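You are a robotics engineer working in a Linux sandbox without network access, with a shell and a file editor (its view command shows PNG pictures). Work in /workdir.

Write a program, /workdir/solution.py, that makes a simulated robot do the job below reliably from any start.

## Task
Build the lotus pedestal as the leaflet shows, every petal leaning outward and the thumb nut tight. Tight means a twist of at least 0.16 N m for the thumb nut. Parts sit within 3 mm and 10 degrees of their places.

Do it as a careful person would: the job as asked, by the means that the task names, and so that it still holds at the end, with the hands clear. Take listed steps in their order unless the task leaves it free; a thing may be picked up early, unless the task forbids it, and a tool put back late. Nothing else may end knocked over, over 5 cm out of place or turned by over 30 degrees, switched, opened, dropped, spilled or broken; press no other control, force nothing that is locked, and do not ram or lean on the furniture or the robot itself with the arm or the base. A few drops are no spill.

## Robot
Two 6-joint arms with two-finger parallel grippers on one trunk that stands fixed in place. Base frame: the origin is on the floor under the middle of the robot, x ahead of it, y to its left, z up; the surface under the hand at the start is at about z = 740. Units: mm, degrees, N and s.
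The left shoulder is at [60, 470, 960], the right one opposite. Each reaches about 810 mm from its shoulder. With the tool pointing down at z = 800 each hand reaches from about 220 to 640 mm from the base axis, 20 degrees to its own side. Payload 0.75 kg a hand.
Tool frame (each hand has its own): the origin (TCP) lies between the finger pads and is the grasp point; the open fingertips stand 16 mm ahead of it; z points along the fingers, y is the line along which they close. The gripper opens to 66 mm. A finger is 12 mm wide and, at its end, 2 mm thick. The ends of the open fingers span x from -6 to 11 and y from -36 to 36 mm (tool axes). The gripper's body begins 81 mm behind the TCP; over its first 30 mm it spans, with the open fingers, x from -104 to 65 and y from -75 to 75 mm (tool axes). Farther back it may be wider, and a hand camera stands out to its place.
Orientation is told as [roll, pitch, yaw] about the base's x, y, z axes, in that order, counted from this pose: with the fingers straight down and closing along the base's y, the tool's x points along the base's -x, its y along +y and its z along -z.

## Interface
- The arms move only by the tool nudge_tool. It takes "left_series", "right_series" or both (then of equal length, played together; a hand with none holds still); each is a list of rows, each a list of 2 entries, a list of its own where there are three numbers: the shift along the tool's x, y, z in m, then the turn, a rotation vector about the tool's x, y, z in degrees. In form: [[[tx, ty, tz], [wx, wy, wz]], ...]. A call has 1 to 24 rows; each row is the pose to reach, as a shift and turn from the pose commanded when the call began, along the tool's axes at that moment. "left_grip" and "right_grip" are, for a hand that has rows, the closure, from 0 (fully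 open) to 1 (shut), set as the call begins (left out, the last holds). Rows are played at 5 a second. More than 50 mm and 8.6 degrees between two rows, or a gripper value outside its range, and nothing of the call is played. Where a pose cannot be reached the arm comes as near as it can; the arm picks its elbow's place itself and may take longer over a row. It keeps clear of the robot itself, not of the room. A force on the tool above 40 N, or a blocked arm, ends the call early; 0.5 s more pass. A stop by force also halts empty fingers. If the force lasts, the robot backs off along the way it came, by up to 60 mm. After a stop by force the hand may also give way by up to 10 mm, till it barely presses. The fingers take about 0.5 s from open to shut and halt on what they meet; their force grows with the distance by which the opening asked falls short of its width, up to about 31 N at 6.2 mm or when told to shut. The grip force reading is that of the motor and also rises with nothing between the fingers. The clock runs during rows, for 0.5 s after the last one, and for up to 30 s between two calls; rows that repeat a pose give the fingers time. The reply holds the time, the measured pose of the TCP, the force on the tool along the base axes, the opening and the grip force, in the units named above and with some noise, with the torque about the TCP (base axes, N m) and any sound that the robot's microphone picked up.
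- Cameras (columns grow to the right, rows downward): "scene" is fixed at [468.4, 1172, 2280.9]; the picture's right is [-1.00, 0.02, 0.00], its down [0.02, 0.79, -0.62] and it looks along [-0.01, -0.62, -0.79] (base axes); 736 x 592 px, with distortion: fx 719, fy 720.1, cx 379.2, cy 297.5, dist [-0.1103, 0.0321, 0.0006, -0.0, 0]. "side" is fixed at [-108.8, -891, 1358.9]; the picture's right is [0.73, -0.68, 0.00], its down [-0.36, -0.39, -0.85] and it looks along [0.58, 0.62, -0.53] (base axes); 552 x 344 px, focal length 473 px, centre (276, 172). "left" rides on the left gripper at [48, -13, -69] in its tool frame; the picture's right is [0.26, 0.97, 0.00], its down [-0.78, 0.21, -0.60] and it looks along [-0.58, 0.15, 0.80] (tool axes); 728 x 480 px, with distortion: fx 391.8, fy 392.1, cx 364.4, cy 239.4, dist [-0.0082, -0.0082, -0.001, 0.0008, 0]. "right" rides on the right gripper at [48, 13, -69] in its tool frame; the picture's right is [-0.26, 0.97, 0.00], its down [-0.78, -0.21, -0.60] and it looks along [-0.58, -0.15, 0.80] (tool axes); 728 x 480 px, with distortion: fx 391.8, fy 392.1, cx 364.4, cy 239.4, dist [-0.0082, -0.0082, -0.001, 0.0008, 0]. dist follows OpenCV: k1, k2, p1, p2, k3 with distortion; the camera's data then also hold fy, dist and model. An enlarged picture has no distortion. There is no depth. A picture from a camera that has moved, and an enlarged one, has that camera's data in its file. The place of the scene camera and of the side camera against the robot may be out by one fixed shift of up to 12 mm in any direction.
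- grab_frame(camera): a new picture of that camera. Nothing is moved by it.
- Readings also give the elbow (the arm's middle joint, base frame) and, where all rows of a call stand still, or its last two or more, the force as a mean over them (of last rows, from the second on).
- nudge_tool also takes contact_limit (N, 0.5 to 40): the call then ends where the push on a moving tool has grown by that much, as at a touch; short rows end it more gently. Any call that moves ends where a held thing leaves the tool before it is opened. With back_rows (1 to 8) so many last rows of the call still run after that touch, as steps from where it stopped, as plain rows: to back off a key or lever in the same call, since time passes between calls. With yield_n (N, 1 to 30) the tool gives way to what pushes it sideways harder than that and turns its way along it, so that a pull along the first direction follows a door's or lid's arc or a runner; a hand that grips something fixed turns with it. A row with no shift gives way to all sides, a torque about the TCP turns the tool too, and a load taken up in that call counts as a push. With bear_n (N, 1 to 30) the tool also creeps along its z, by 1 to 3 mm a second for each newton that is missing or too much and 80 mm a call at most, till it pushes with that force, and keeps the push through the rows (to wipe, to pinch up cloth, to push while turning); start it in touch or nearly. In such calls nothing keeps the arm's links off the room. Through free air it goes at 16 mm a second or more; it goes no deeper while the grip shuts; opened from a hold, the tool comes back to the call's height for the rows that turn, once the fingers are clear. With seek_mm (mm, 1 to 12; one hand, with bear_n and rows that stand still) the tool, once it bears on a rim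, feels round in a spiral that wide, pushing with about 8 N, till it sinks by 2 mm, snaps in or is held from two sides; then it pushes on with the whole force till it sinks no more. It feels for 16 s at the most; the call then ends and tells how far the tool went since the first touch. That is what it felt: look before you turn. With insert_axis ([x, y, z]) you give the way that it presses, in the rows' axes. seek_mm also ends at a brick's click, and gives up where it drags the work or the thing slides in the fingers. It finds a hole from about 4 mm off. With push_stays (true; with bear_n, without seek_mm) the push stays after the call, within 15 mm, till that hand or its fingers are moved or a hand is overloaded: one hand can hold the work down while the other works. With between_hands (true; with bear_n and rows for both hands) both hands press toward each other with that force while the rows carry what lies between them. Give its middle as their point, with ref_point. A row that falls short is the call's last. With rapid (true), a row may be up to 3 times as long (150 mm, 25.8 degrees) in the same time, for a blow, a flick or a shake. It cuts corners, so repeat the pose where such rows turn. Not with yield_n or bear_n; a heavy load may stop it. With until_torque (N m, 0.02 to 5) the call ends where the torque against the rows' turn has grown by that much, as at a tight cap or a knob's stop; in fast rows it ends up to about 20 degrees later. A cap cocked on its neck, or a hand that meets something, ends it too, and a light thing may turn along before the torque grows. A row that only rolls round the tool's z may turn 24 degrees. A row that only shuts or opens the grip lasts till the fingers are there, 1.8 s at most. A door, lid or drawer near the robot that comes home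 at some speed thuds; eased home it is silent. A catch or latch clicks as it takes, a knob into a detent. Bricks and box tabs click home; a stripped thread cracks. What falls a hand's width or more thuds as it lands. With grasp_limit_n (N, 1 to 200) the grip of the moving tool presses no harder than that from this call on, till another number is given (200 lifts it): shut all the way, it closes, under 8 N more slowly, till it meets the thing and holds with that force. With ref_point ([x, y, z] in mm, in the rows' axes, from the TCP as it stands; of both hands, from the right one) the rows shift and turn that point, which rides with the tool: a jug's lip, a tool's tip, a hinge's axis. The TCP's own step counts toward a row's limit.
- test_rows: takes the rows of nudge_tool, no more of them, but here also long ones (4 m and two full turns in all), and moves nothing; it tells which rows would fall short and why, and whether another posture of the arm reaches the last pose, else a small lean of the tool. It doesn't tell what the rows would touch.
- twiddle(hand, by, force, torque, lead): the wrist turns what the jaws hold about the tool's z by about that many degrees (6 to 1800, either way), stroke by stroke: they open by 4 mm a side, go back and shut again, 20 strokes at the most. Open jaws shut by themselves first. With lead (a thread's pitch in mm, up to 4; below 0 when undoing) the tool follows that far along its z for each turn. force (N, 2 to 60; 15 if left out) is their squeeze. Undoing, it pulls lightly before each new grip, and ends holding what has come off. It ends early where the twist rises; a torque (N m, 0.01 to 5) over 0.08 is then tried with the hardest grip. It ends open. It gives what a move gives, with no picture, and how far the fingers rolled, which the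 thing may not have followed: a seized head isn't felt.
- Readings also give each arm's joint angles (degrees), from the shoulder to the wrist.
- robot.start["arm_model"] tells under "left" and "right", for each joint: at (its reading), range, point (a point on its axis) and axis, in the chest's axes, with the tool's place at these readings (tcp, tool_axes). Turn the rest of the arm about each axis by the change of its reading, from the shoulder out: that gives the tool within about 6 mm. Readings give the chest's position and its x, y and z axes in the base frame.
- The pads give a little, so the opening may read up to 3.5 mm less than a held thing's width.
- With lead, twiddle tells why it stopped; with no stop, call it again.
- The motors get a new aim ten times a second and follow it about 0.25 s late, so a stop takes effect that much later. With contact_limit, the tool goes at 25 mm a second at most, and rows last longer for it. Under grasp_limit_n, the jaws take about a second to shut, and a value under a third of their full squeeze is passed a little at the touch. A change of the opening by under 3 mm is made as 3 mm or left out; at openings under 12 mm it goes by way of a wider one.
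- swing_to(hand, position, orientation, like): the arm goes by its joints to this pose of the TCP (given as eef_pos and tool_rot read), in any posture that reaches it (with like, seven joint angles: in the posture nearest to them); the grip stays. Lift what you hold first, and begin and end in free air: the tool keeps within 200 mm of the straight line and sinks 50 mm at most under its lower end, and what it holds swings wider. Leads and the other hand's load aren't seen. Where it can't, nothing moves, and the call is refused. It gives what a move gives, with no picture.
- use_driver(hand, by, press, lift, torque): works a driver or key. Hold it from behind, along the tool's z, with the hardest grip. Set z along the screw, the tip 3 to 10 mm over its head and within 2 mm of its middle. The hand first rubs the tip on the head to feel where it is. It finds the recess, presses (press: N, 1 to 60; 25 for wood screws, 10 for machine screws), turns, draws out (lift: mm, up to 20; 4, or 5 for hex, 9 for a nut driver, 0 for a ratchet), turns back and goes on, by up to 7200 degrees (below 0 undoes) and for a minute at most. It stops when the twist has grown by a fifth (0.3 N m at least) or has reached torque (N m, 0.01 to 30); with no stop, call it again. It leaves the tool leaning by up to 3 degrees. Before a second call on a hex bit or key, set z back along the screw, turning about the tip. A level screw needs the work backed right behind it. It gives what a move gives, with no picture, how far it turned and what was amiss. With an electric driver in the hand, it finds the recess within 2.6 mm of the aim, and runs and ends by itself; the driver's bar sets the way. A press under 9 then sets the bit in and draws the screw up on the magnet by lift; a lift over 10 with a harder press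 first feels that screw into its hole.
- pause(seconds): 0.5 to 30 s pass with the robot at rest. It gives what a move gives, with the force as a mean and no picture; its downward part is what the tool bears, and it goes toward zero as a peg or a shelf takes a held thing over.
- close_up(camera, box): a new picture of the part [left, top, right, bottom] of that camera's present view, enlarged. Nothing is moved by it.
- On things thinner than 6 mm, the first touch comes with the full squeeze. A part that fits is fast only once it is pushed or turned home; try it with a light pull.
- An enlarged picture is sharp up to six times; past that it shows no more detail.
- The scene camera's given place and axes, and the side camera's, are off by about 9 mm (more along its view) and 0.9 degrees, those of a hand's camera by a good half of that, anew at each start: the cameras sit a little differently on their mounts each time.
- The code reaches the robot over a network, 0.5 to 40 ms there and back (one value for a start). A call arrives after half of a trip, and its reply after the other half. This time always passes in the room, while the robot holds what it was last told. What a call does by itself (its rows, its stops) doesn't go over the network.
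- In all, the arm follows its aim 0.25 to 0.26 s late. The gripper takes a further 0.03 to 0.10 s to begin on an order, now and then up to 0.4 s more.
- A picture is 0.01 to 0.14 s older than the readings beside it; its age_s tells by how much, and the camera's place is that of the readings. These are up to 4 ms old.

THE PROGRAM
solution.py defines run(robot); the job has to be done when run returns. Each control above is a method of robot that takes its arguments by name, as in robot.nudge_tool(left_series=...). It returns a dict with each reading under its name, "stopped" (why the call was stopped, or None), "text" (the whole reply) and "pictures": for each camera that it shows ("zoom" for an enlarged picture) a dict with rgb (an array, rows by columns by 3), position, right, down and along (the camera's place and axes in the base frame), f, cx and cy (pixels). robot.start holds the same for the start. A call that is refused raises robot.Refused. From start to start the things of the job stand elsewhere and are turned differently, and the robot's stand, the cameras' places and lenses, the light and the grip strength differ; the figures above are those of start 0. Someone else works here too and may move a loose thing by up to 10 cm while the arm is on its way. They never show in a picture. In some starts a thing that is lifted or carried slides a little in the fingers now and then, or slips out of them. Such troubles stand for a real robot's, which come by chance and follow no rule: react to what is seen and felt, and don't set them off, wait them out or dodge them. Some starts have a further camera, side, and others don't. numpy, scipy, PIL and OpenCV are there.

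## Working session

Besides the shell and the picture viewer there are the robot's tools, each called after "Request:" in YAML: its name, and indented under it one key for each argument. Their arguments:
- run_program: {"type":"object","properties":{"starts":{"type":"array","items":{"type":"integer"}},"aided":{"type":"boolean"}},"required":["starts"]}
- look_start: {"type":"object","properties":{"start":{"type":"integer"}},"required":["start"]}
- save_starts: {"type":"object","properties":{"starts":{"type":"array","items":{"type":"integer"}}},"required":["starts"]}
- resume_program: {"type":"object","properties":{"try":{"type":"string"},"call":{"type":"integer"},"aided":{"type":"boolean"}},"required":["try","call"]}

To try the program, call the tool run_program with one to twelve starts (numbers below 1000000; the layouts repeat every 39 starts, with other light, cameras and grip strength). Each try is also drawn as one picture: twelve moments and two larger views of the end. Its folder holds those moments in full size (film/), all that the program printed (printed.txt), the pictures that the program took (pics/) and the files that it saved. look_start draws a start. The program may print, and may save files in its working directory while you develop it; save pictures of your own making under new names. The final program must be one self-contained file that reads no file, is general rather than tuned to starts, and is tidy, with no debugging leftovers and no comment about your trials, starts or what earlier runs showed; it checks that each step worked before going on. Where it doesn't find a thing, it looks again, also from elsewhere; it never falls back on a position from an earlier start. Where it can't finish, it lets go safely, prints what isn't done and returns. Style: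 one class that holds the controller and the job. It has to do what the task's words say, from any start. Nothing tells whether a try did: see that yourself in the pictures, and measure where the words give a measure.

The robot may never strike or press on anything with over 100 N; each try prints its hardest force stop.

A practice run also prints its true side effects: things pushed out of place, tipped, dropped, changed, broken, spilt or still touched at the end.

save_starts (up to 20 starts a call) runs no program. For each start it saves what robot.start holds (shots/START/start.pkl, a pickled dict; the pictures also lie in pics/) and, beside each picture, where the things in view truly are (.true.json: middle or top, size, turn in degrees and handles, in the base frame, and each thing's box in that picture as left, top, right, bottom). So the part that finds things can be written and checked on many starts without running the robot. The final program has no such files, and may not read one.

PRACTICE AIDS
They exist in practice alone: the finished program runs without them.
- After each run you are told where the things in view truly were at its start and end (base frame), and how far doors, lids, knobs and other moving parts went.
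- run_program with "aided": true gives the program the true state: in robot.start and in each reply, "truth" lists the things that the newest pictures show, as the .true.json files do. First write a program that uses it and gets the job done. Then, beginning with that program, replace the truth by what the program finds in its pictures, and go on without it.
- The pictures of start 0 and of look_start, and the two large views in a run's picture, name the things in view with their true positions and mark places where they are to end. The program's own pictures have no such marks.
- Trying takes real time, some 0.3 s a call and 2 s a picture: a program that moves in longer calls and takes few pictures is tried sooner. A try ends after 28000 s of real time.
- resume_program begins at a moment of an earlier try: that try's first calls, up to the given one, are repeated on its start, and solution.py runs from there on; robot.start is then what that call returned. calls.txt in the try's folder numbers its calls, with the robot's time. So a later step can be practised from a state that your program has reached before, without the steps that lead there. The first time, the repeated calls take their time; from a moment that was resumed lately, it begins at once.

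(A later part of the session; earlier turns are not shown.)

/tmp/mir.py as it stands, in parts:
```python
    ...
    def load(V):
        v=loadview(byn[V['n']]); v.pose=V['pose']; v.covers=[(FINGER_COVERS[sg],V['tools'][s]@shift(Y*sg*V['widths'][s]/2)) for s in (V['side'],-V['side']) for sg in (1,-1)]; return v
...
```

View /tmp/m.png

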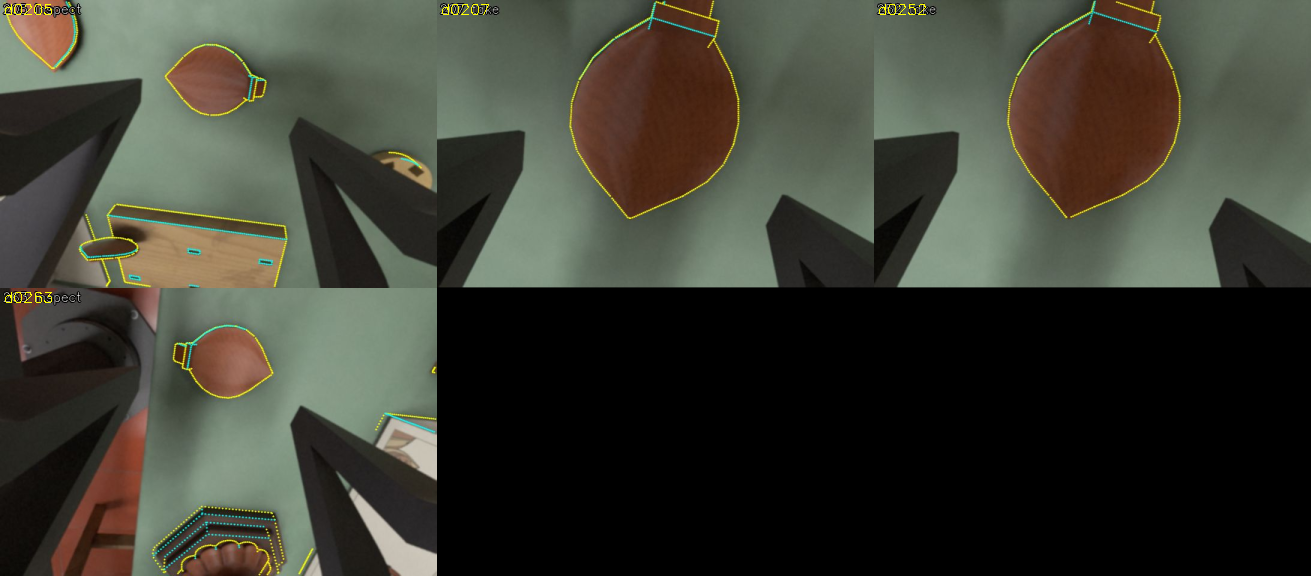

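```bash
cd /workdir; python3 - <<'E'
import pickle,numpy as np
L=pickle.load(open('runs/028_start7/log.pkl','rb'))
for e in L[207:212]+L[252:258]+L[266:271]:
    print(e['n'],[e[k] for k in e if k.startswith('left_') and 'joint' not in k and 'elbow' not in k and 'mean' not in k and 'mom' not in k], e.get('kw'))
V=pickle.load(open('runs/028_start7/views.pkl','rb'))
print({s:c[0].round(2) for s,c in V['cal'].items()})
E
sed -n 1,204p src/f_control.py
```

```text
208 [[336.3, 342.5, 766.5], [3.9, 1.3, -96.9], [0.5, 0.1, 2.2], 64.7, 0.1] {'left_grip': 0.0, 'left_series': 3}
209 [[335.8, 341.8, 756.1], [3.9, 1.0, -97.0], [-1.5, 1.5, 16.1], 64.9, 0.8] {'left_series': 3}
210 [[336.0, 341.9, 756.0], [4.0, 1.0, -97.0], [-2.6, 2.8, 26.7], 65.3, 2.4] {'left_series': 1}
211 [[333.9, 342.3, 755.9], [3.8, 0.8, -96.9], [-7.0, 1.4, 33.4], 60.5, 5.7] {'grasp_limit_n': 8, 'left_grip': 1.0, 'left_series': 1}
212 [[335.9, 342.0, 756.2], [4.2, 0.6, -97.0], [-1.9, 1.2, 25.2], 65.8, 1.0] {'grasp_limit_n': 200, 'left_grip': 0.0, 'left_series': 1}
253 [[333.8, 343.1, 765.8], [4.2, 1.3, -96.5], [0.0, -0.7, 2.5], 66.0, 0.1] {'left_grip': 0.0, 'left_series': 3}
254 [[335.6, 342.4, 766.1], [4.7, 0.9, -96.5], [1.2, -0.4, -2.5], 66.0, 0.1] {'left_series': 1}
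255 [[336.3, 343.0, 756.9], [4.7, 0.9, -97.0], [-7.4, 4.0, 19.5], 66.0, 0.1] {'left_series': 3}
256 [[336.4, 342.9, 756.8], [4.7, 0.9, -97.2], [-6.6, 4.6, 27.1], 66.0, 0.2] {'left_series': 1}
257 [[334.2, 343.0, 755.9], [4.0, 1.2, -97.5], [-14.3, 8.4, 32.9], 61.4, 6.2] {'grasp_limit_n': 8, 'left_grip': 1.0, 'left_series': 1}
258 [[334.1, 342.5, 756.4], [4.1, 1.4, -97.6], [-2.8, -0.3, 8.6], 61.6, 2.0] {'grasp_limit_n': 200, 'left_grip': 0.0, 'left_series': 1}
267 [[308.6, 212.6, 764.4], [0.7, -4.6, -5.8], [2.0, -2.8, -2.3], 66.0, 0.0] {'left_series': 1}
268 [[308.8, 213.2, 754.6], [0.7, -4.6, -5.8], [-1.3, 2.7, 14.2], 65.6, 0.0] {'left_series': 3}
269 [[308.8, 212.8, 754.7], [0.8, -4.8, -5.8], [-4.2, 8.8, 17.2], 64.9, 0.1] {'left_series': 1}
270 [[308.4, 211.2, 754.4], [0.6, -4.8, -5.9], [-4.6, 7.6, 15.0], 53.9, 6.6] {'grasp_limit_n': 8, 'left_grip': 1.0, 'left_series': 1}
271 [[308.5, 211.4, 754.4], [0.6, -4.7, -5.9], [-4.5, 6.7, 12.6], 53.2, 15.8] {'grasp_limit_n': 18, 'left_grip': 1.0, 'left_series': 1}
{1: array([-2.58, -0.47, -0.53,  5.32,  3.43, -0.1 ]), -1: array([ 1.42,  0.24,  0.17, -3.89, -0.4 , -0.23])}
# ---------------------------------------------------------------- the robot at work

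class LotusBuilder:
    """Drives both arms, keeps track of what is on the table, and builds the pedestal."""

    def __init__(self, robot):
        self.robot = robot
        self.arms = {side: Record(name=name, side=side, offsets=np.zeros(6), mount=np.eye(4), way=np.zeros(6, int),
                                  learnt_lag=np.zeros((2, 6)), lens=robot.start["pictures"][name], load=None)
                     for name, side in (("left", 1), ("right", -1))}
        self.things = []
        self.fixtures, self.mirages = [], []
        self.base = self.table = self.table_size = None
        self.searches, self.twist, self.clock = 0, 0.0, 0.0
        self.take_in(robot.start)
        for arm in self.arms.values():
            self.lose_aim(arm)

    # ------------------------------------------------------------ readings

    def take_in(self, reply):
        """Keeps the readings; the tool's pose refines the coarser joint angles."""
        self.clock = reply["time_s"]
        for arm in self.arms.values():
            joints = np.delete(np.array(reply[f"{arm.name}_joint angles"], float), 2)
            pose = reading_pose(reply[f"{arm.name}_eef_pos"], reply[f"{arm.name}_tool_rot"])
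            arm.read = least_squares(lambda q: np.r_[step_between(pose, tool_of(arm.side, q)), 2 * (q - joints)],
                                     joints, rounds=1)
            arm.width, arm.moment = reply[f"{arm.name}_width"], reply[f"{arm.name}_moment"][2]
            if arm.load and arm.width < 0.4 * arm.load.width:
                arm.load = None
        return reply

    def joints(self, arm):
        return arm.read + arm.offsets

    def tool(self, arm):
        return tool_of(arm.side, self.joints(arm))

    def other(self, arm):
        return self.arms[-arm.side]

    def reach(self, arm, pose):
        """The joints that truly put the tool at the pose, or None."""
        joints = joints_of(arm.side, pose)
        if joints is None or (joints - arm.offsets < LOWEST).any() or (joints - arm.offsets > HIGHEST).any():
            return None
        return joints

    # ------------------------------------------------------------ moving

    def lag(self, arm, read, way):
        return (usual_lag(arm.side, read) + arm.learnt_lag)[way, np.arange(6)]

    def lose_aim(self, arm):
        """After a stop, the commanded joints can only be guessed."""
        arm.aim = arm.read + usual_lag(arm.side, arm.read).mean(0)
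        arm.anchored = False

    def anchor(self, arm):
        """Makes the commanded joints known again, by a swing to where the arm is."""
        pose = tool_of(arm.side, arm.aim)
        r = (pose @ turn(Y * 180))[:3, :3]
        rotation = [bearing([r[2, 2], r[2, 1]]), -float(np.degrees(np.arcsin(r[2, 0]))), bearing(r[:2, 0])]
        try:
            self.take_in(self.robot.swing_to(hand=arm.name, position=pose[:3, 3].tolist(), orientation=rotation,
                                             like=np.insert(arm.aim, 2, 0).tolist()))
            arm.anchored = True
        except self.robot.Refused:
            pass

    def play(self, aims, width=None, **options):
        """Plays rows of commanded joints, given for each side; False if the robot stopped short."""
        count = max(len(rows) for rows in aims.values())
        for side in aims if width is not None else ():
            options[f"{self.arms[side].name}_grip"] = float(np.clip(1 - width / 66, 0, 1))
        for first in range(0, count, 22):
            chunks = {side: [rows[min(k, len(rows) - 1)] for k in range(first, min(first + 22, count))]
                      for side, rows in aims.items()}
            for side, chunk in chunks.items():
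                back = inverse(tool_of(side, self.arms[side].aim))
                steps = [back @ tool_of(side, joints) for joints in chunk]
                options[f"{self.arms[side].name}_series"] = [[(s[:3, 3] / 1000).tolist(), turn_of(s).tolist()]
                                                             for s in steps]
            reply = self.take_in(self.robot.nudge_tool(**options))
            if reply["stopped"] or "out of reach" in reply["text"]:
                for arm in self.arms.values():
                    self.lose_aim(arm)
                return False
            for side, chunk in chunks.items():
                self.arms[side].aim = chunk[-1]
        return True

    def rows_for(self, arm, route, pace):
        """Commanded joints along a route of true joints, at up to pace mm a row, leading each joint's friction."""
        route = np.array([arm.read] + [joints - arm.offsets for joints in route])
        dense = subdivided(route, 3)
        poses = [tool_of(arm.side, joints) for joints in dense]
        steps = np.array([step_between(a, b) for a, b in zip(poses, poses[1:])])
        effort = np.maximum(np.linalg.norm(steps[:, :3], axis=1), 5.7 * np.linalg.norm(steps[:, 3:], axis=1))
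        effort = np.r_[0, np.cumsum(np.maximum(effort, 3 * np.abs(np.diff(dense, axis=0)).max(1)) + 1e-6)]
        shares = np.r_[0.4, np.ones(int(max(effort[-1] / pace + 0.3, 0))), 0.3] if effort[-1] > 3 else np.ones(1)
        marks = np.cumsum(shares) / shares.sum() * effort[-1]
        rows, before, aim = [], arm.read, arm.aim
        for joints in np.array([np.interp(marks, effort, column) for column in dense.T]).T:
            moving = np.abs(joints - before) > 0.02
            arm.way = np.where(moving, joints < before, arm.way)
            before = np.where(moving, joints, before)
            aim = np.where(moving, joints + self.lag(arm, joints, arm.way), aim)
            rows.append(aim)
        return self.within_limits(arm, rows)

    def within_limits(self, arm, rows):
        """The rows, with more between those that lie too far apart."""
        checked, waiting = [arm.aim], list(rows)
        while waiting:
            step = step_between(tool_of(arm.side, checked[-1]), tool_of(arm.side, waiting[0]))
            if norm(step[:3]) < 48.5 and norm(step[3:]) < 8.2:
                checked.append(waiting.pop(0))
            else:
                waiting.insert(0, (checked[-1] + waiting[0]) / 2)
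        return checked[1:]

    def follow(self, routes, pace=42.0, free=True, **options):
        """Moves arms along routes of true joints; in free air, it learns how far each joint trails."""
        before = {side: self.arms[side].read for side in routes}
        done = self.play({side: self.rows_for(self.arms[side], route, pace) for side, route in routes.items()},
                         **options)
        for arm in [self.arms[side] for side in routes if done and free and self.arms[side].anchored]:
            surprise = np.clip(arm.aim - arm.read - self.lag(arm, arm.read, arm.way), -0.6, 0.6)
            went = (arm.read - before[arm.side]) * (1 - 2 * arm.way) > 0.25
            arm.learnt_lag[arm.way, np.arange(6)] += 0.08 * surprise * went
        return done

    def line(self, arm, start, end):
        """Joints along the straight line between two tool poses, or None if it leaves the arm's reach."""
        step = step_between(start, end)
        parts = np.linspace(0, 1, 2 + int(max(norm(step[:3]) / 12, norm(step[3:]) / 5)))[1:]
        route = [self.reach(arm, moved(start, step * part)) for part in parts]
        if any(joints is None for joints in route) or (len(route) > 1 and np.abs(np.diff(route, axis=0)).max() > 40):
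            return None
        return route

    def glide(self, arm, pose, pace=25.0, free=True, **options):
        """Moves the tool straight to the pose."""
        route = self.line(arm, self.tool(arm), pose)
        return route is not None and self.follow({arm.side: route}, pace, free, **options)

    def settle(self, arm, pose, point=(4, 0, 14), tolerance=0.9, tries=3):
        """Creeps until a point of the tool is where the pose puts it; tells how far off it stays."""
        goal = joints_of(arm.side, pose)
        for remaining in range(tries, -1, -1):
            here = carry(self.tool(arm), point)
            miss = norm((here - carry(pose, point)) * [1, 1, 0.6])
            if miss < tolerance or not remaining or goal is None:
                return miss
            error = goal - self.joints(arm)
            effect = [norm(carry(tool_of(arm.side, self.joints(arm) + step), point) - here) for step in np.diag(error)]
            moving = (np.array(effect) > tolerance / 2) | (np.abs(error) > 0.8)
            way = np.where(moving, error < 0, arm.way)
            turned_back = arm.read + error + 0.85 * self.lag(arm, arm.read, way) + 0.15 * (arm.aim - arm.read)
            aim = np.where(way != arm.way, turned_back, arm.aim + 0.85 * error * moving)
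            arm.way = way
            self.play({arm.side: self.within_limits(arm, [aim])})

    def grip(self, arm, width, force=200):
        """Opens or shuts the jaws to a width, with no more than that force; tells the width that they reached."""
        self.play({arm.side: [arm.aim]}, width, grasp_limit_n=force)
        return arm.width

    def strain(self, arm, joints):
        """A cost for postures near the joints' limits or with a twisted wrist."""
        read = joints - arm.offsets
        room = np.minimum(read - LOWEST, HIGHEST - read)
        return float((np.clip(1 - room / 22, 0, 1) ** 2).sum() + (read[3] / 150) ** 2 + (read[5] / 300) ** 2)

    def ranked(self, arm, options):
        """Those options whose tool pose is in reach, cheapest first, with the posture's strain counted in."""
        reached = [(option, self.reach(arm, option.pose)) for option in options]
        for option, joints in reached:
            option.cost += np.inf if joints is None else self.strain(arm, joints)
        return sorted((option for option, joints in reached if joints is not None), key=lambda option: option.cost)

    # ------------------------------------------------------------ keeping clear

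    def hand_bodies(self, side, pose, width):
        return [(PALM_SOLIDS[side], pose)] + [(FINGER_SOLIDS[sign], pose @ shift(Y * sign * width / 2))
                                              for sign in (1, -1)]

    def arm_bodies(self, arm, joints, width=None):
        """The palm, the two fingers, the forearm and, unless a width is given, what the hand holds."""
        pose = tool_of(arm.side, joints)
        elbow = elbow_of(arm.side, joints)
        bodies = self.hand_bodies(arm.side, pose, arm.width if width is None else width)
        bodies.append((FOREARM_SOLID, frame(elbow, pose[:3, 3] - HAND * pose[:3, 2] - elbow, Z)))
        if arm.load and width is None:
            bodies.append((arm.load.kind.solid, pose @ arm.load.hold))
        return bodies

    def obstacles(self, arm=None, spare=()):
        """All but the table that is in an arm's way, leaving out the spared things."""
        bodies = self.fixtures + [(thing.kind.solid, thing.pose) for thing in self.things if not is_one_of(thing, spare)]
        return bodies + (self.arm_bodies(self.other(arm), self.joints(self.other(arm))) if arm else [])
```

```bash
cd /workdir; cat > /tmp/fz.py <<'E'
import pickle,numpy as np,glob,sys
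rows=[]
for d in sorted(glob.glob(f'runs/{sys.argv[1]}_start*[0-9]')):
    L=pickle.load(open(d+'/log.pkl','rb')); out=[]
    for i,e in enumerate(L):
        if e.get('tag')=='take' and e['kw'].get('grasp_limit_n') in (8,9):
            s='left' if 'left_grip' in e['kw'] else 'right'
            j=i-1
            while L[j]['kw'].get(s+'_series',0)==1: j-=1
            out.append((L[j-1][s+'_ft_force'][2],L[j][s+'_ft_force'][2],L[i-1][s+'_ft_force'][2]))
    print(d[5:],' '.join(f'{a:.0f}/{b:.0f}/{c:.0f}' for a,b,c in out))
E
python3 /tmp/fz.py 028 | cut -c1-220; sed -n 228,370p src/f_control.py
```

```text
028_start1 2/7/7 2/5/5 -2/4/4 2/4/4 -3/5/9 2/4/4 2/2/2 2/3/-2 2/2/2 2/3/3 2/2/2 2/2/2
028_start10 1/2/2 1/3/3 2/2/2 1/5/10 2/5/5 2/2/2 2/3/3 2/4/4 1/2/4 2/3/3 1/2/2 3/1/1 2/1/1
028_start13 -4/2/2 2/2/2 1/2/2 2/1/1 1/1/1 2/2/2 2/5/5 3/2/2 2/4/4 2/4/4 2/2/2 -2/6/6 3/2/-4 3/2/2
028_start18 2/4/4 2/4/4 2/2/2 3/3/3 1/1/6 2/4/4 2/2/1 4/2/2 2/2/2 -2/2/-0 -2/2/2
028_start19 2/3/3 2/6/6 2/4/4 2/1/2
028_start20 2/2/2 2/6/6 2/2/2 2/1/1 1/2/2 2/3/3 2/3/1 1/2/2 2/3/3 2/2/8 2/5/8 2/3/3 2/4/4 2/6/7 2/2/2 2/2/-3
028_start22 2/7/7 2/7/6 2/5/5 2/5/5 -2/4/4 3/2/2 2/3/6 -3/4/3 0/2/2 -2/2/2 -2/3/-3 1/2/2 -4/2/3 -4/4/4
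028_start23 2/4/4 1/2/2 2/5/5 2/4/4
028_start24 2/2/2 3/3/3 2/4/4 2/2/2 2/2/2 1/3/3 2/4/4 1/1/2 2/2/2 2/2/2 2/3/3 2/2/2 2/2/2 2/2/2
028_start25 2/2/2 2/2/2 1/1/1 1/2/2 -3/2/2 4/2/2 -2/2/4 2/1/1 3/2/2 2/9/9 1/2/2 2/1/-2 2/2/3 -4/2/2 2/1/1 -4/2/2
028_start7 2/16/27 2/13/22 2/10/20 -2/20/27 -2/14/17 2/9/15 3/18/29 2/12/21 3/16/27 2/14/21 -4/21/20 2/9/15 -4/7/10 -4/13/16 -3/11/12 2/2/2 1/4/4 2/1/1 2/2/2 -2/2/2 -4/3/3 1/2/2 2/2/2 1/2/-2
028_start8 2/0/0 2/0/0 2/2/2 -3/2/2 2/2/2 2/3/3 2/3/3 3/2/2 2/3/3 2/3/3 1/1/-2 2/2/2 2/2/2 -1/3/3
        return gap

    def route_is_clear(self, arm, route, obstacles, ends, margin):
        """Whether a route keeps a margin, which may shrink toward the gaps at its two ends."""
        dense = subdivided(route, np.array([2.5, 2.5, 2.5, 5, 5, 8]))
        places = np.array([carry(tool_of(arm.side, joints), [[0, 0, 0], [0, 75, -90]]) for joints in dense])
        gone = np.r_[0, np.cumsum(np.linalg.norm(np.diff(places, axis=0), axis=2).max(1))] * margin / 150
        margins = np.minimum(margin, np.minimum(ends[0] + gone, ends[1] + gone[-1] - gone) - 3)
        order = np.argsort((np.arange(len(dense)) * 0.618) % 1)
        return all(self.clearance(self.arm_bodies(arm, dense[k]), obstacles, max(margins[k], 0) + 1) >= margins[k]
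                   for k in order)

    def route_to(self, arm, goal):
        """A clear route of joints to the goal: direct, or by way of higher poses. None if there is none."""
        start, obstacles = self.joints(arm), self.obstacles(arm)
        ends = [self.clearance(self.arm_bodies(arm, joints), obstacles) for joints in (start, goal)]

        def exits(joints):
            pose = tool_of(arm.side, joints)
            toward = unit((shoulder_of(arm.side) - pose[:3, 3]) * [1, 1, 0])
            ways = [-70 * pose[:3, 2], 60 * Z + 15 * toward, 140 * Z + 50 * toward, 230 * Z + 110 * toward,
                    110 * Z - 25 * toward, 70 * Z + 90 * arm.side * Y]
            found = [self.reach(arm, shift(way) @ pose) for way in ways]
            return [[]] + [[via] for via in found if via is not None and np.abs(via - joints).max() < 100]

        middles = [[], [np.r_[(start + goal)[0] / 2, -10, 95, (start + goal)[3] / 2, 70, (start + goal)[5] / 2]],
                   [np.r_[start[0], -10, 95, start[3:]], np.r_[goal[0], -10, 95, goal[3:]]]]
        routes = [np.array([start, *out, *middle, *into, goal])
                  for out in exits(start) for middle in middles for into in exits(goal)]
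        routes.sort(key=lambda route: np.abs(np.diff(route, axis=0) * [5, 5, 5, 3, 3, 3]).max(1).sum() + 5 * len(route))
        return next((route[1:] for margin in (22, 10) for route in routes
                     if self.route_is_clear(arm, route, obstacles, ends, margin)), None)

    def edge_away(self, arm):
        """Moves a hemmed-in hand a short way, to where it has more room; False if it isn't or it can't."""
        here, obstacles = self.tool(arm), self.obstacles(arm)

        def gap(joints):
            return self.clearance(self.arm_bodies(arm, joints), obstacles, 45)

        now = gap(self.joints(arm))
        ways = [np.array(way) - 1.0 for way in np.ndindex(3, 3, 3) if way != (1, 1, 1) and now < 22]
        lines = [self.line(arm, here, shift(unit(way) * far) @ here) for way in ways for far in (22, 55)]
        found = [(gap(line[-1]), line) for line in lines if line]
        for end, line in sorted(found, key=lambda entry: -entry[0]):
            if end > now + 5 and min(gap(joints) for joints in line) > min(now, 8) - 1.5:
                return self.follow({arm.side: line}, 18, False)
        return False

    def travel(self, arm, pose, **options):
        """Takes the tool to the pose by a clear route."""
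        goal = self.reach(arm, pose)
        if goal is None or self.clearance(self.arm_bodies(arm, goal), self.obstacles(arm), 4) < 3:
            return False
        route = self.route_to(arm, goal)
        if route is None and self.edge_away(arm):
            route = self.route_to(arm, goal)
        if route is not None and not arm.anchored:
            self.anchor(arm)
        return route is not None and self.follow({arm.side: route}, 36.0 if arm.load else 45.0, **options)

    def bring(self, arm, pose, **options):
        """Travels to the pose; if need be, the other hand makes way first."""
        return self.travel(arm, pose, **options) or self.park(self.other(arm)) and self.travel(arm, pose, **options)

    def park(self, arm):
        return self.travel(arm, frame([400, 400 * arm.side, 1020], -Z, heading(180 - 12 * arm.side)))

    # ------------------------------------------------------------ looking

    def place_view(self, view):
        """Gives a view its camera's true pose."""
        arm = self.arms[view.side]
        view.pose = (tool_of(arm.side, view.read + arm.offsets) @ inverse(tool_of(arm.side, view.read))
                     @ view.reported @ arm.mount)

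    def covers(self, arm, pose=None, own=True):
        """The shapes of a hand that hide things from a camera."""
        pose = self.tool(arm) if pose is None else pose
        fingers = [(FINGER_COVERS[sign], pose @ shift(Y * sign * arm.width / 2)) for sign in (1, -1)]
        return fingers if own else fingers + [(PALM_COVERS[arm.side], pose)]

    def camera(self, arm, pose=None):
        """The view that the hand's camera has from a tool pose, without a picture."""
        pose = self.tool(arm) if pose is None else pose
        return Record(pose=pose @ camera_mount(arm.side) @ arm.mount, f=arm.lens["f"],
                      middle=np.array([arm.lens["cx"], arm.lens["cy"]]), size=np.array(arm.lens["rgb"].shape[1::-1]),
                      covers=self.covers(arm, pose) + self.covers(self.other(arm), own=False))

    def look(self, arm, points=None, margin=8.0):
        """A picture from the hand's camera; given points, enlarged to them and margin mm around."""
        camera, box = self.camera(arm), None
        if points is not None:
            pixels = np.clip(project(camera, points), 0, camera.size)
            rim = margin * camera.f / norm(np.mean(points, axis=0) - camera.pose[:3, 3])
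            share = max(((np.ptp(pixels, axis=0) + 2 * rim) / camera.size).max(), 0.2)
            if share < 0.85:
                half = camera.size * share / 2
                middle = np.clip((pixels.min(0) + pixels.max(0)) / 2, half, camera.size - half)
                box = [int(edge) for edge in np.r_[middle - half, middle + half]]
        if box:
            view = make_view(self.robot.close_up(camera=arm.name, box=box)["pictures"]["zoom"])
        else:
            view = make_view(self.robot.grab_frame(camera=arm.name)["pictures"][arm.name])
        view.side, view.read, view.covers = arm.side, arm.read, camera.covers
        self.place_view(view)
        return view

    def looking_pose(self, arm, target, azimuth, rise, distance, roll=0.0, row=130):
        """The tool pose whose camera sees the target in that picture row, from that direction.

        Without roll, the camera is on top of the hand and the picture is level.
        """
        sight = -heading(azimuth, rise)
        camera = frame(target - distance * sight, sight, heading(azimuth + 90)) @ turn(Z * roll)
        tip = np.degrees(np.arctan((row - arm.lens["cy"]) / arm.lens["f"]))
        return camera @ turn(X * tip) @ inverse(camera_mount(arm.side) @ arm.mount)

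    def look_at(self, arm, points, wishes, spare=(), frame_points=None):
        """Goes to see points from the best of the wished (cost, azimuth, rise, distance) places; a view or None."""
        target = np.mean(points, axis=0)
        other = self.other(arm)
        screens = self.shapes(spare) + self.covers(other, own=False)
        screens += [(other.load.kind.shape, self.tool(other) @ other.load.hold)] if other.load else []
        options = []
        for cost, azimuth, rise, distance in wishes:
            poses = [self.looking_pose(arm, target, azimuth, rise, distance, roll) for roll in range(-180, 180, 30)]
            blocked = hidden(self.camera(arm, poses[0]), points, screens).mean()
            options += [Record(cost=cost + 4 * blocked, pose=pose) for pose in poses]
        options = self.ranked(arm, options)
        for option in options:
            option.cost += np.abs(self.reach(arm, option.pose) - self.joints(arm)).max() / 200
        obstacles = self.obstacles(arm)
        clear = (option.pose for option in sorted(options, key=lambda option: option.cost)
                 if self.room_for(arm, [option.pose], 66, obstacles, 16) >= 16)
        if any(self.travel(arm, pose, width=None if arm.load else 66) for pose in islice(clear, 6)):
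            return self.look(arm, frame_points)
        return None

    def azimuth_of(self, arm, point):
        """The direction in which the arm's shoulder lies from a point."""
        return bearing(shoulder_of(arm.side) - point)
```

```bash
cd /workdir; for f in runs/*/log.txt; do grep -H -E "!!.*(skirt|bead|plate|ring|collar|pod|nut|a part) slipped" $f | cut -c1-140; done | head -30; ls -d runs/0[12]*_start*[0-9] | wc -l; grep -h -c "> put_on_post" runs/*/log.txt | paste -sd+ | bc; grep -h -E "!!.*petal slipped" runs/*/log.txt | awk '{print $4}' | sort | uniq -c; grep -h -c "> confirm_petal" runs/*/log.txt | paste -sd+ | bc
```

```text
runs/018_start4/log.txt:[167 286s]   !! take RuntimeError('the wide petal ring slipped')
runs/018_start4/log.txt:[192 323s]   !! take RuntimeError('the wide petal ring slipped')
runs/024_start11/log.txt:[170 286s]  !! put_on_post RuntimeError('the wide petal ring slipped')
runs/027_start7/log.txt:[81 172s]   !! take RuntimeError('the petal skirt slipped')
runs/028_start24/log.txt:[862 1376s]   !! take RuntimeError('the thumb nut slipped')
runs/028_start7/log.txt:[159 278s]  !! put_on_post RuntimeError('the wide petal ring slipped')
86
      7 hand_over
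      7 lay_down
      7 takebash: bc: command not found
bash: bc: command not found
```

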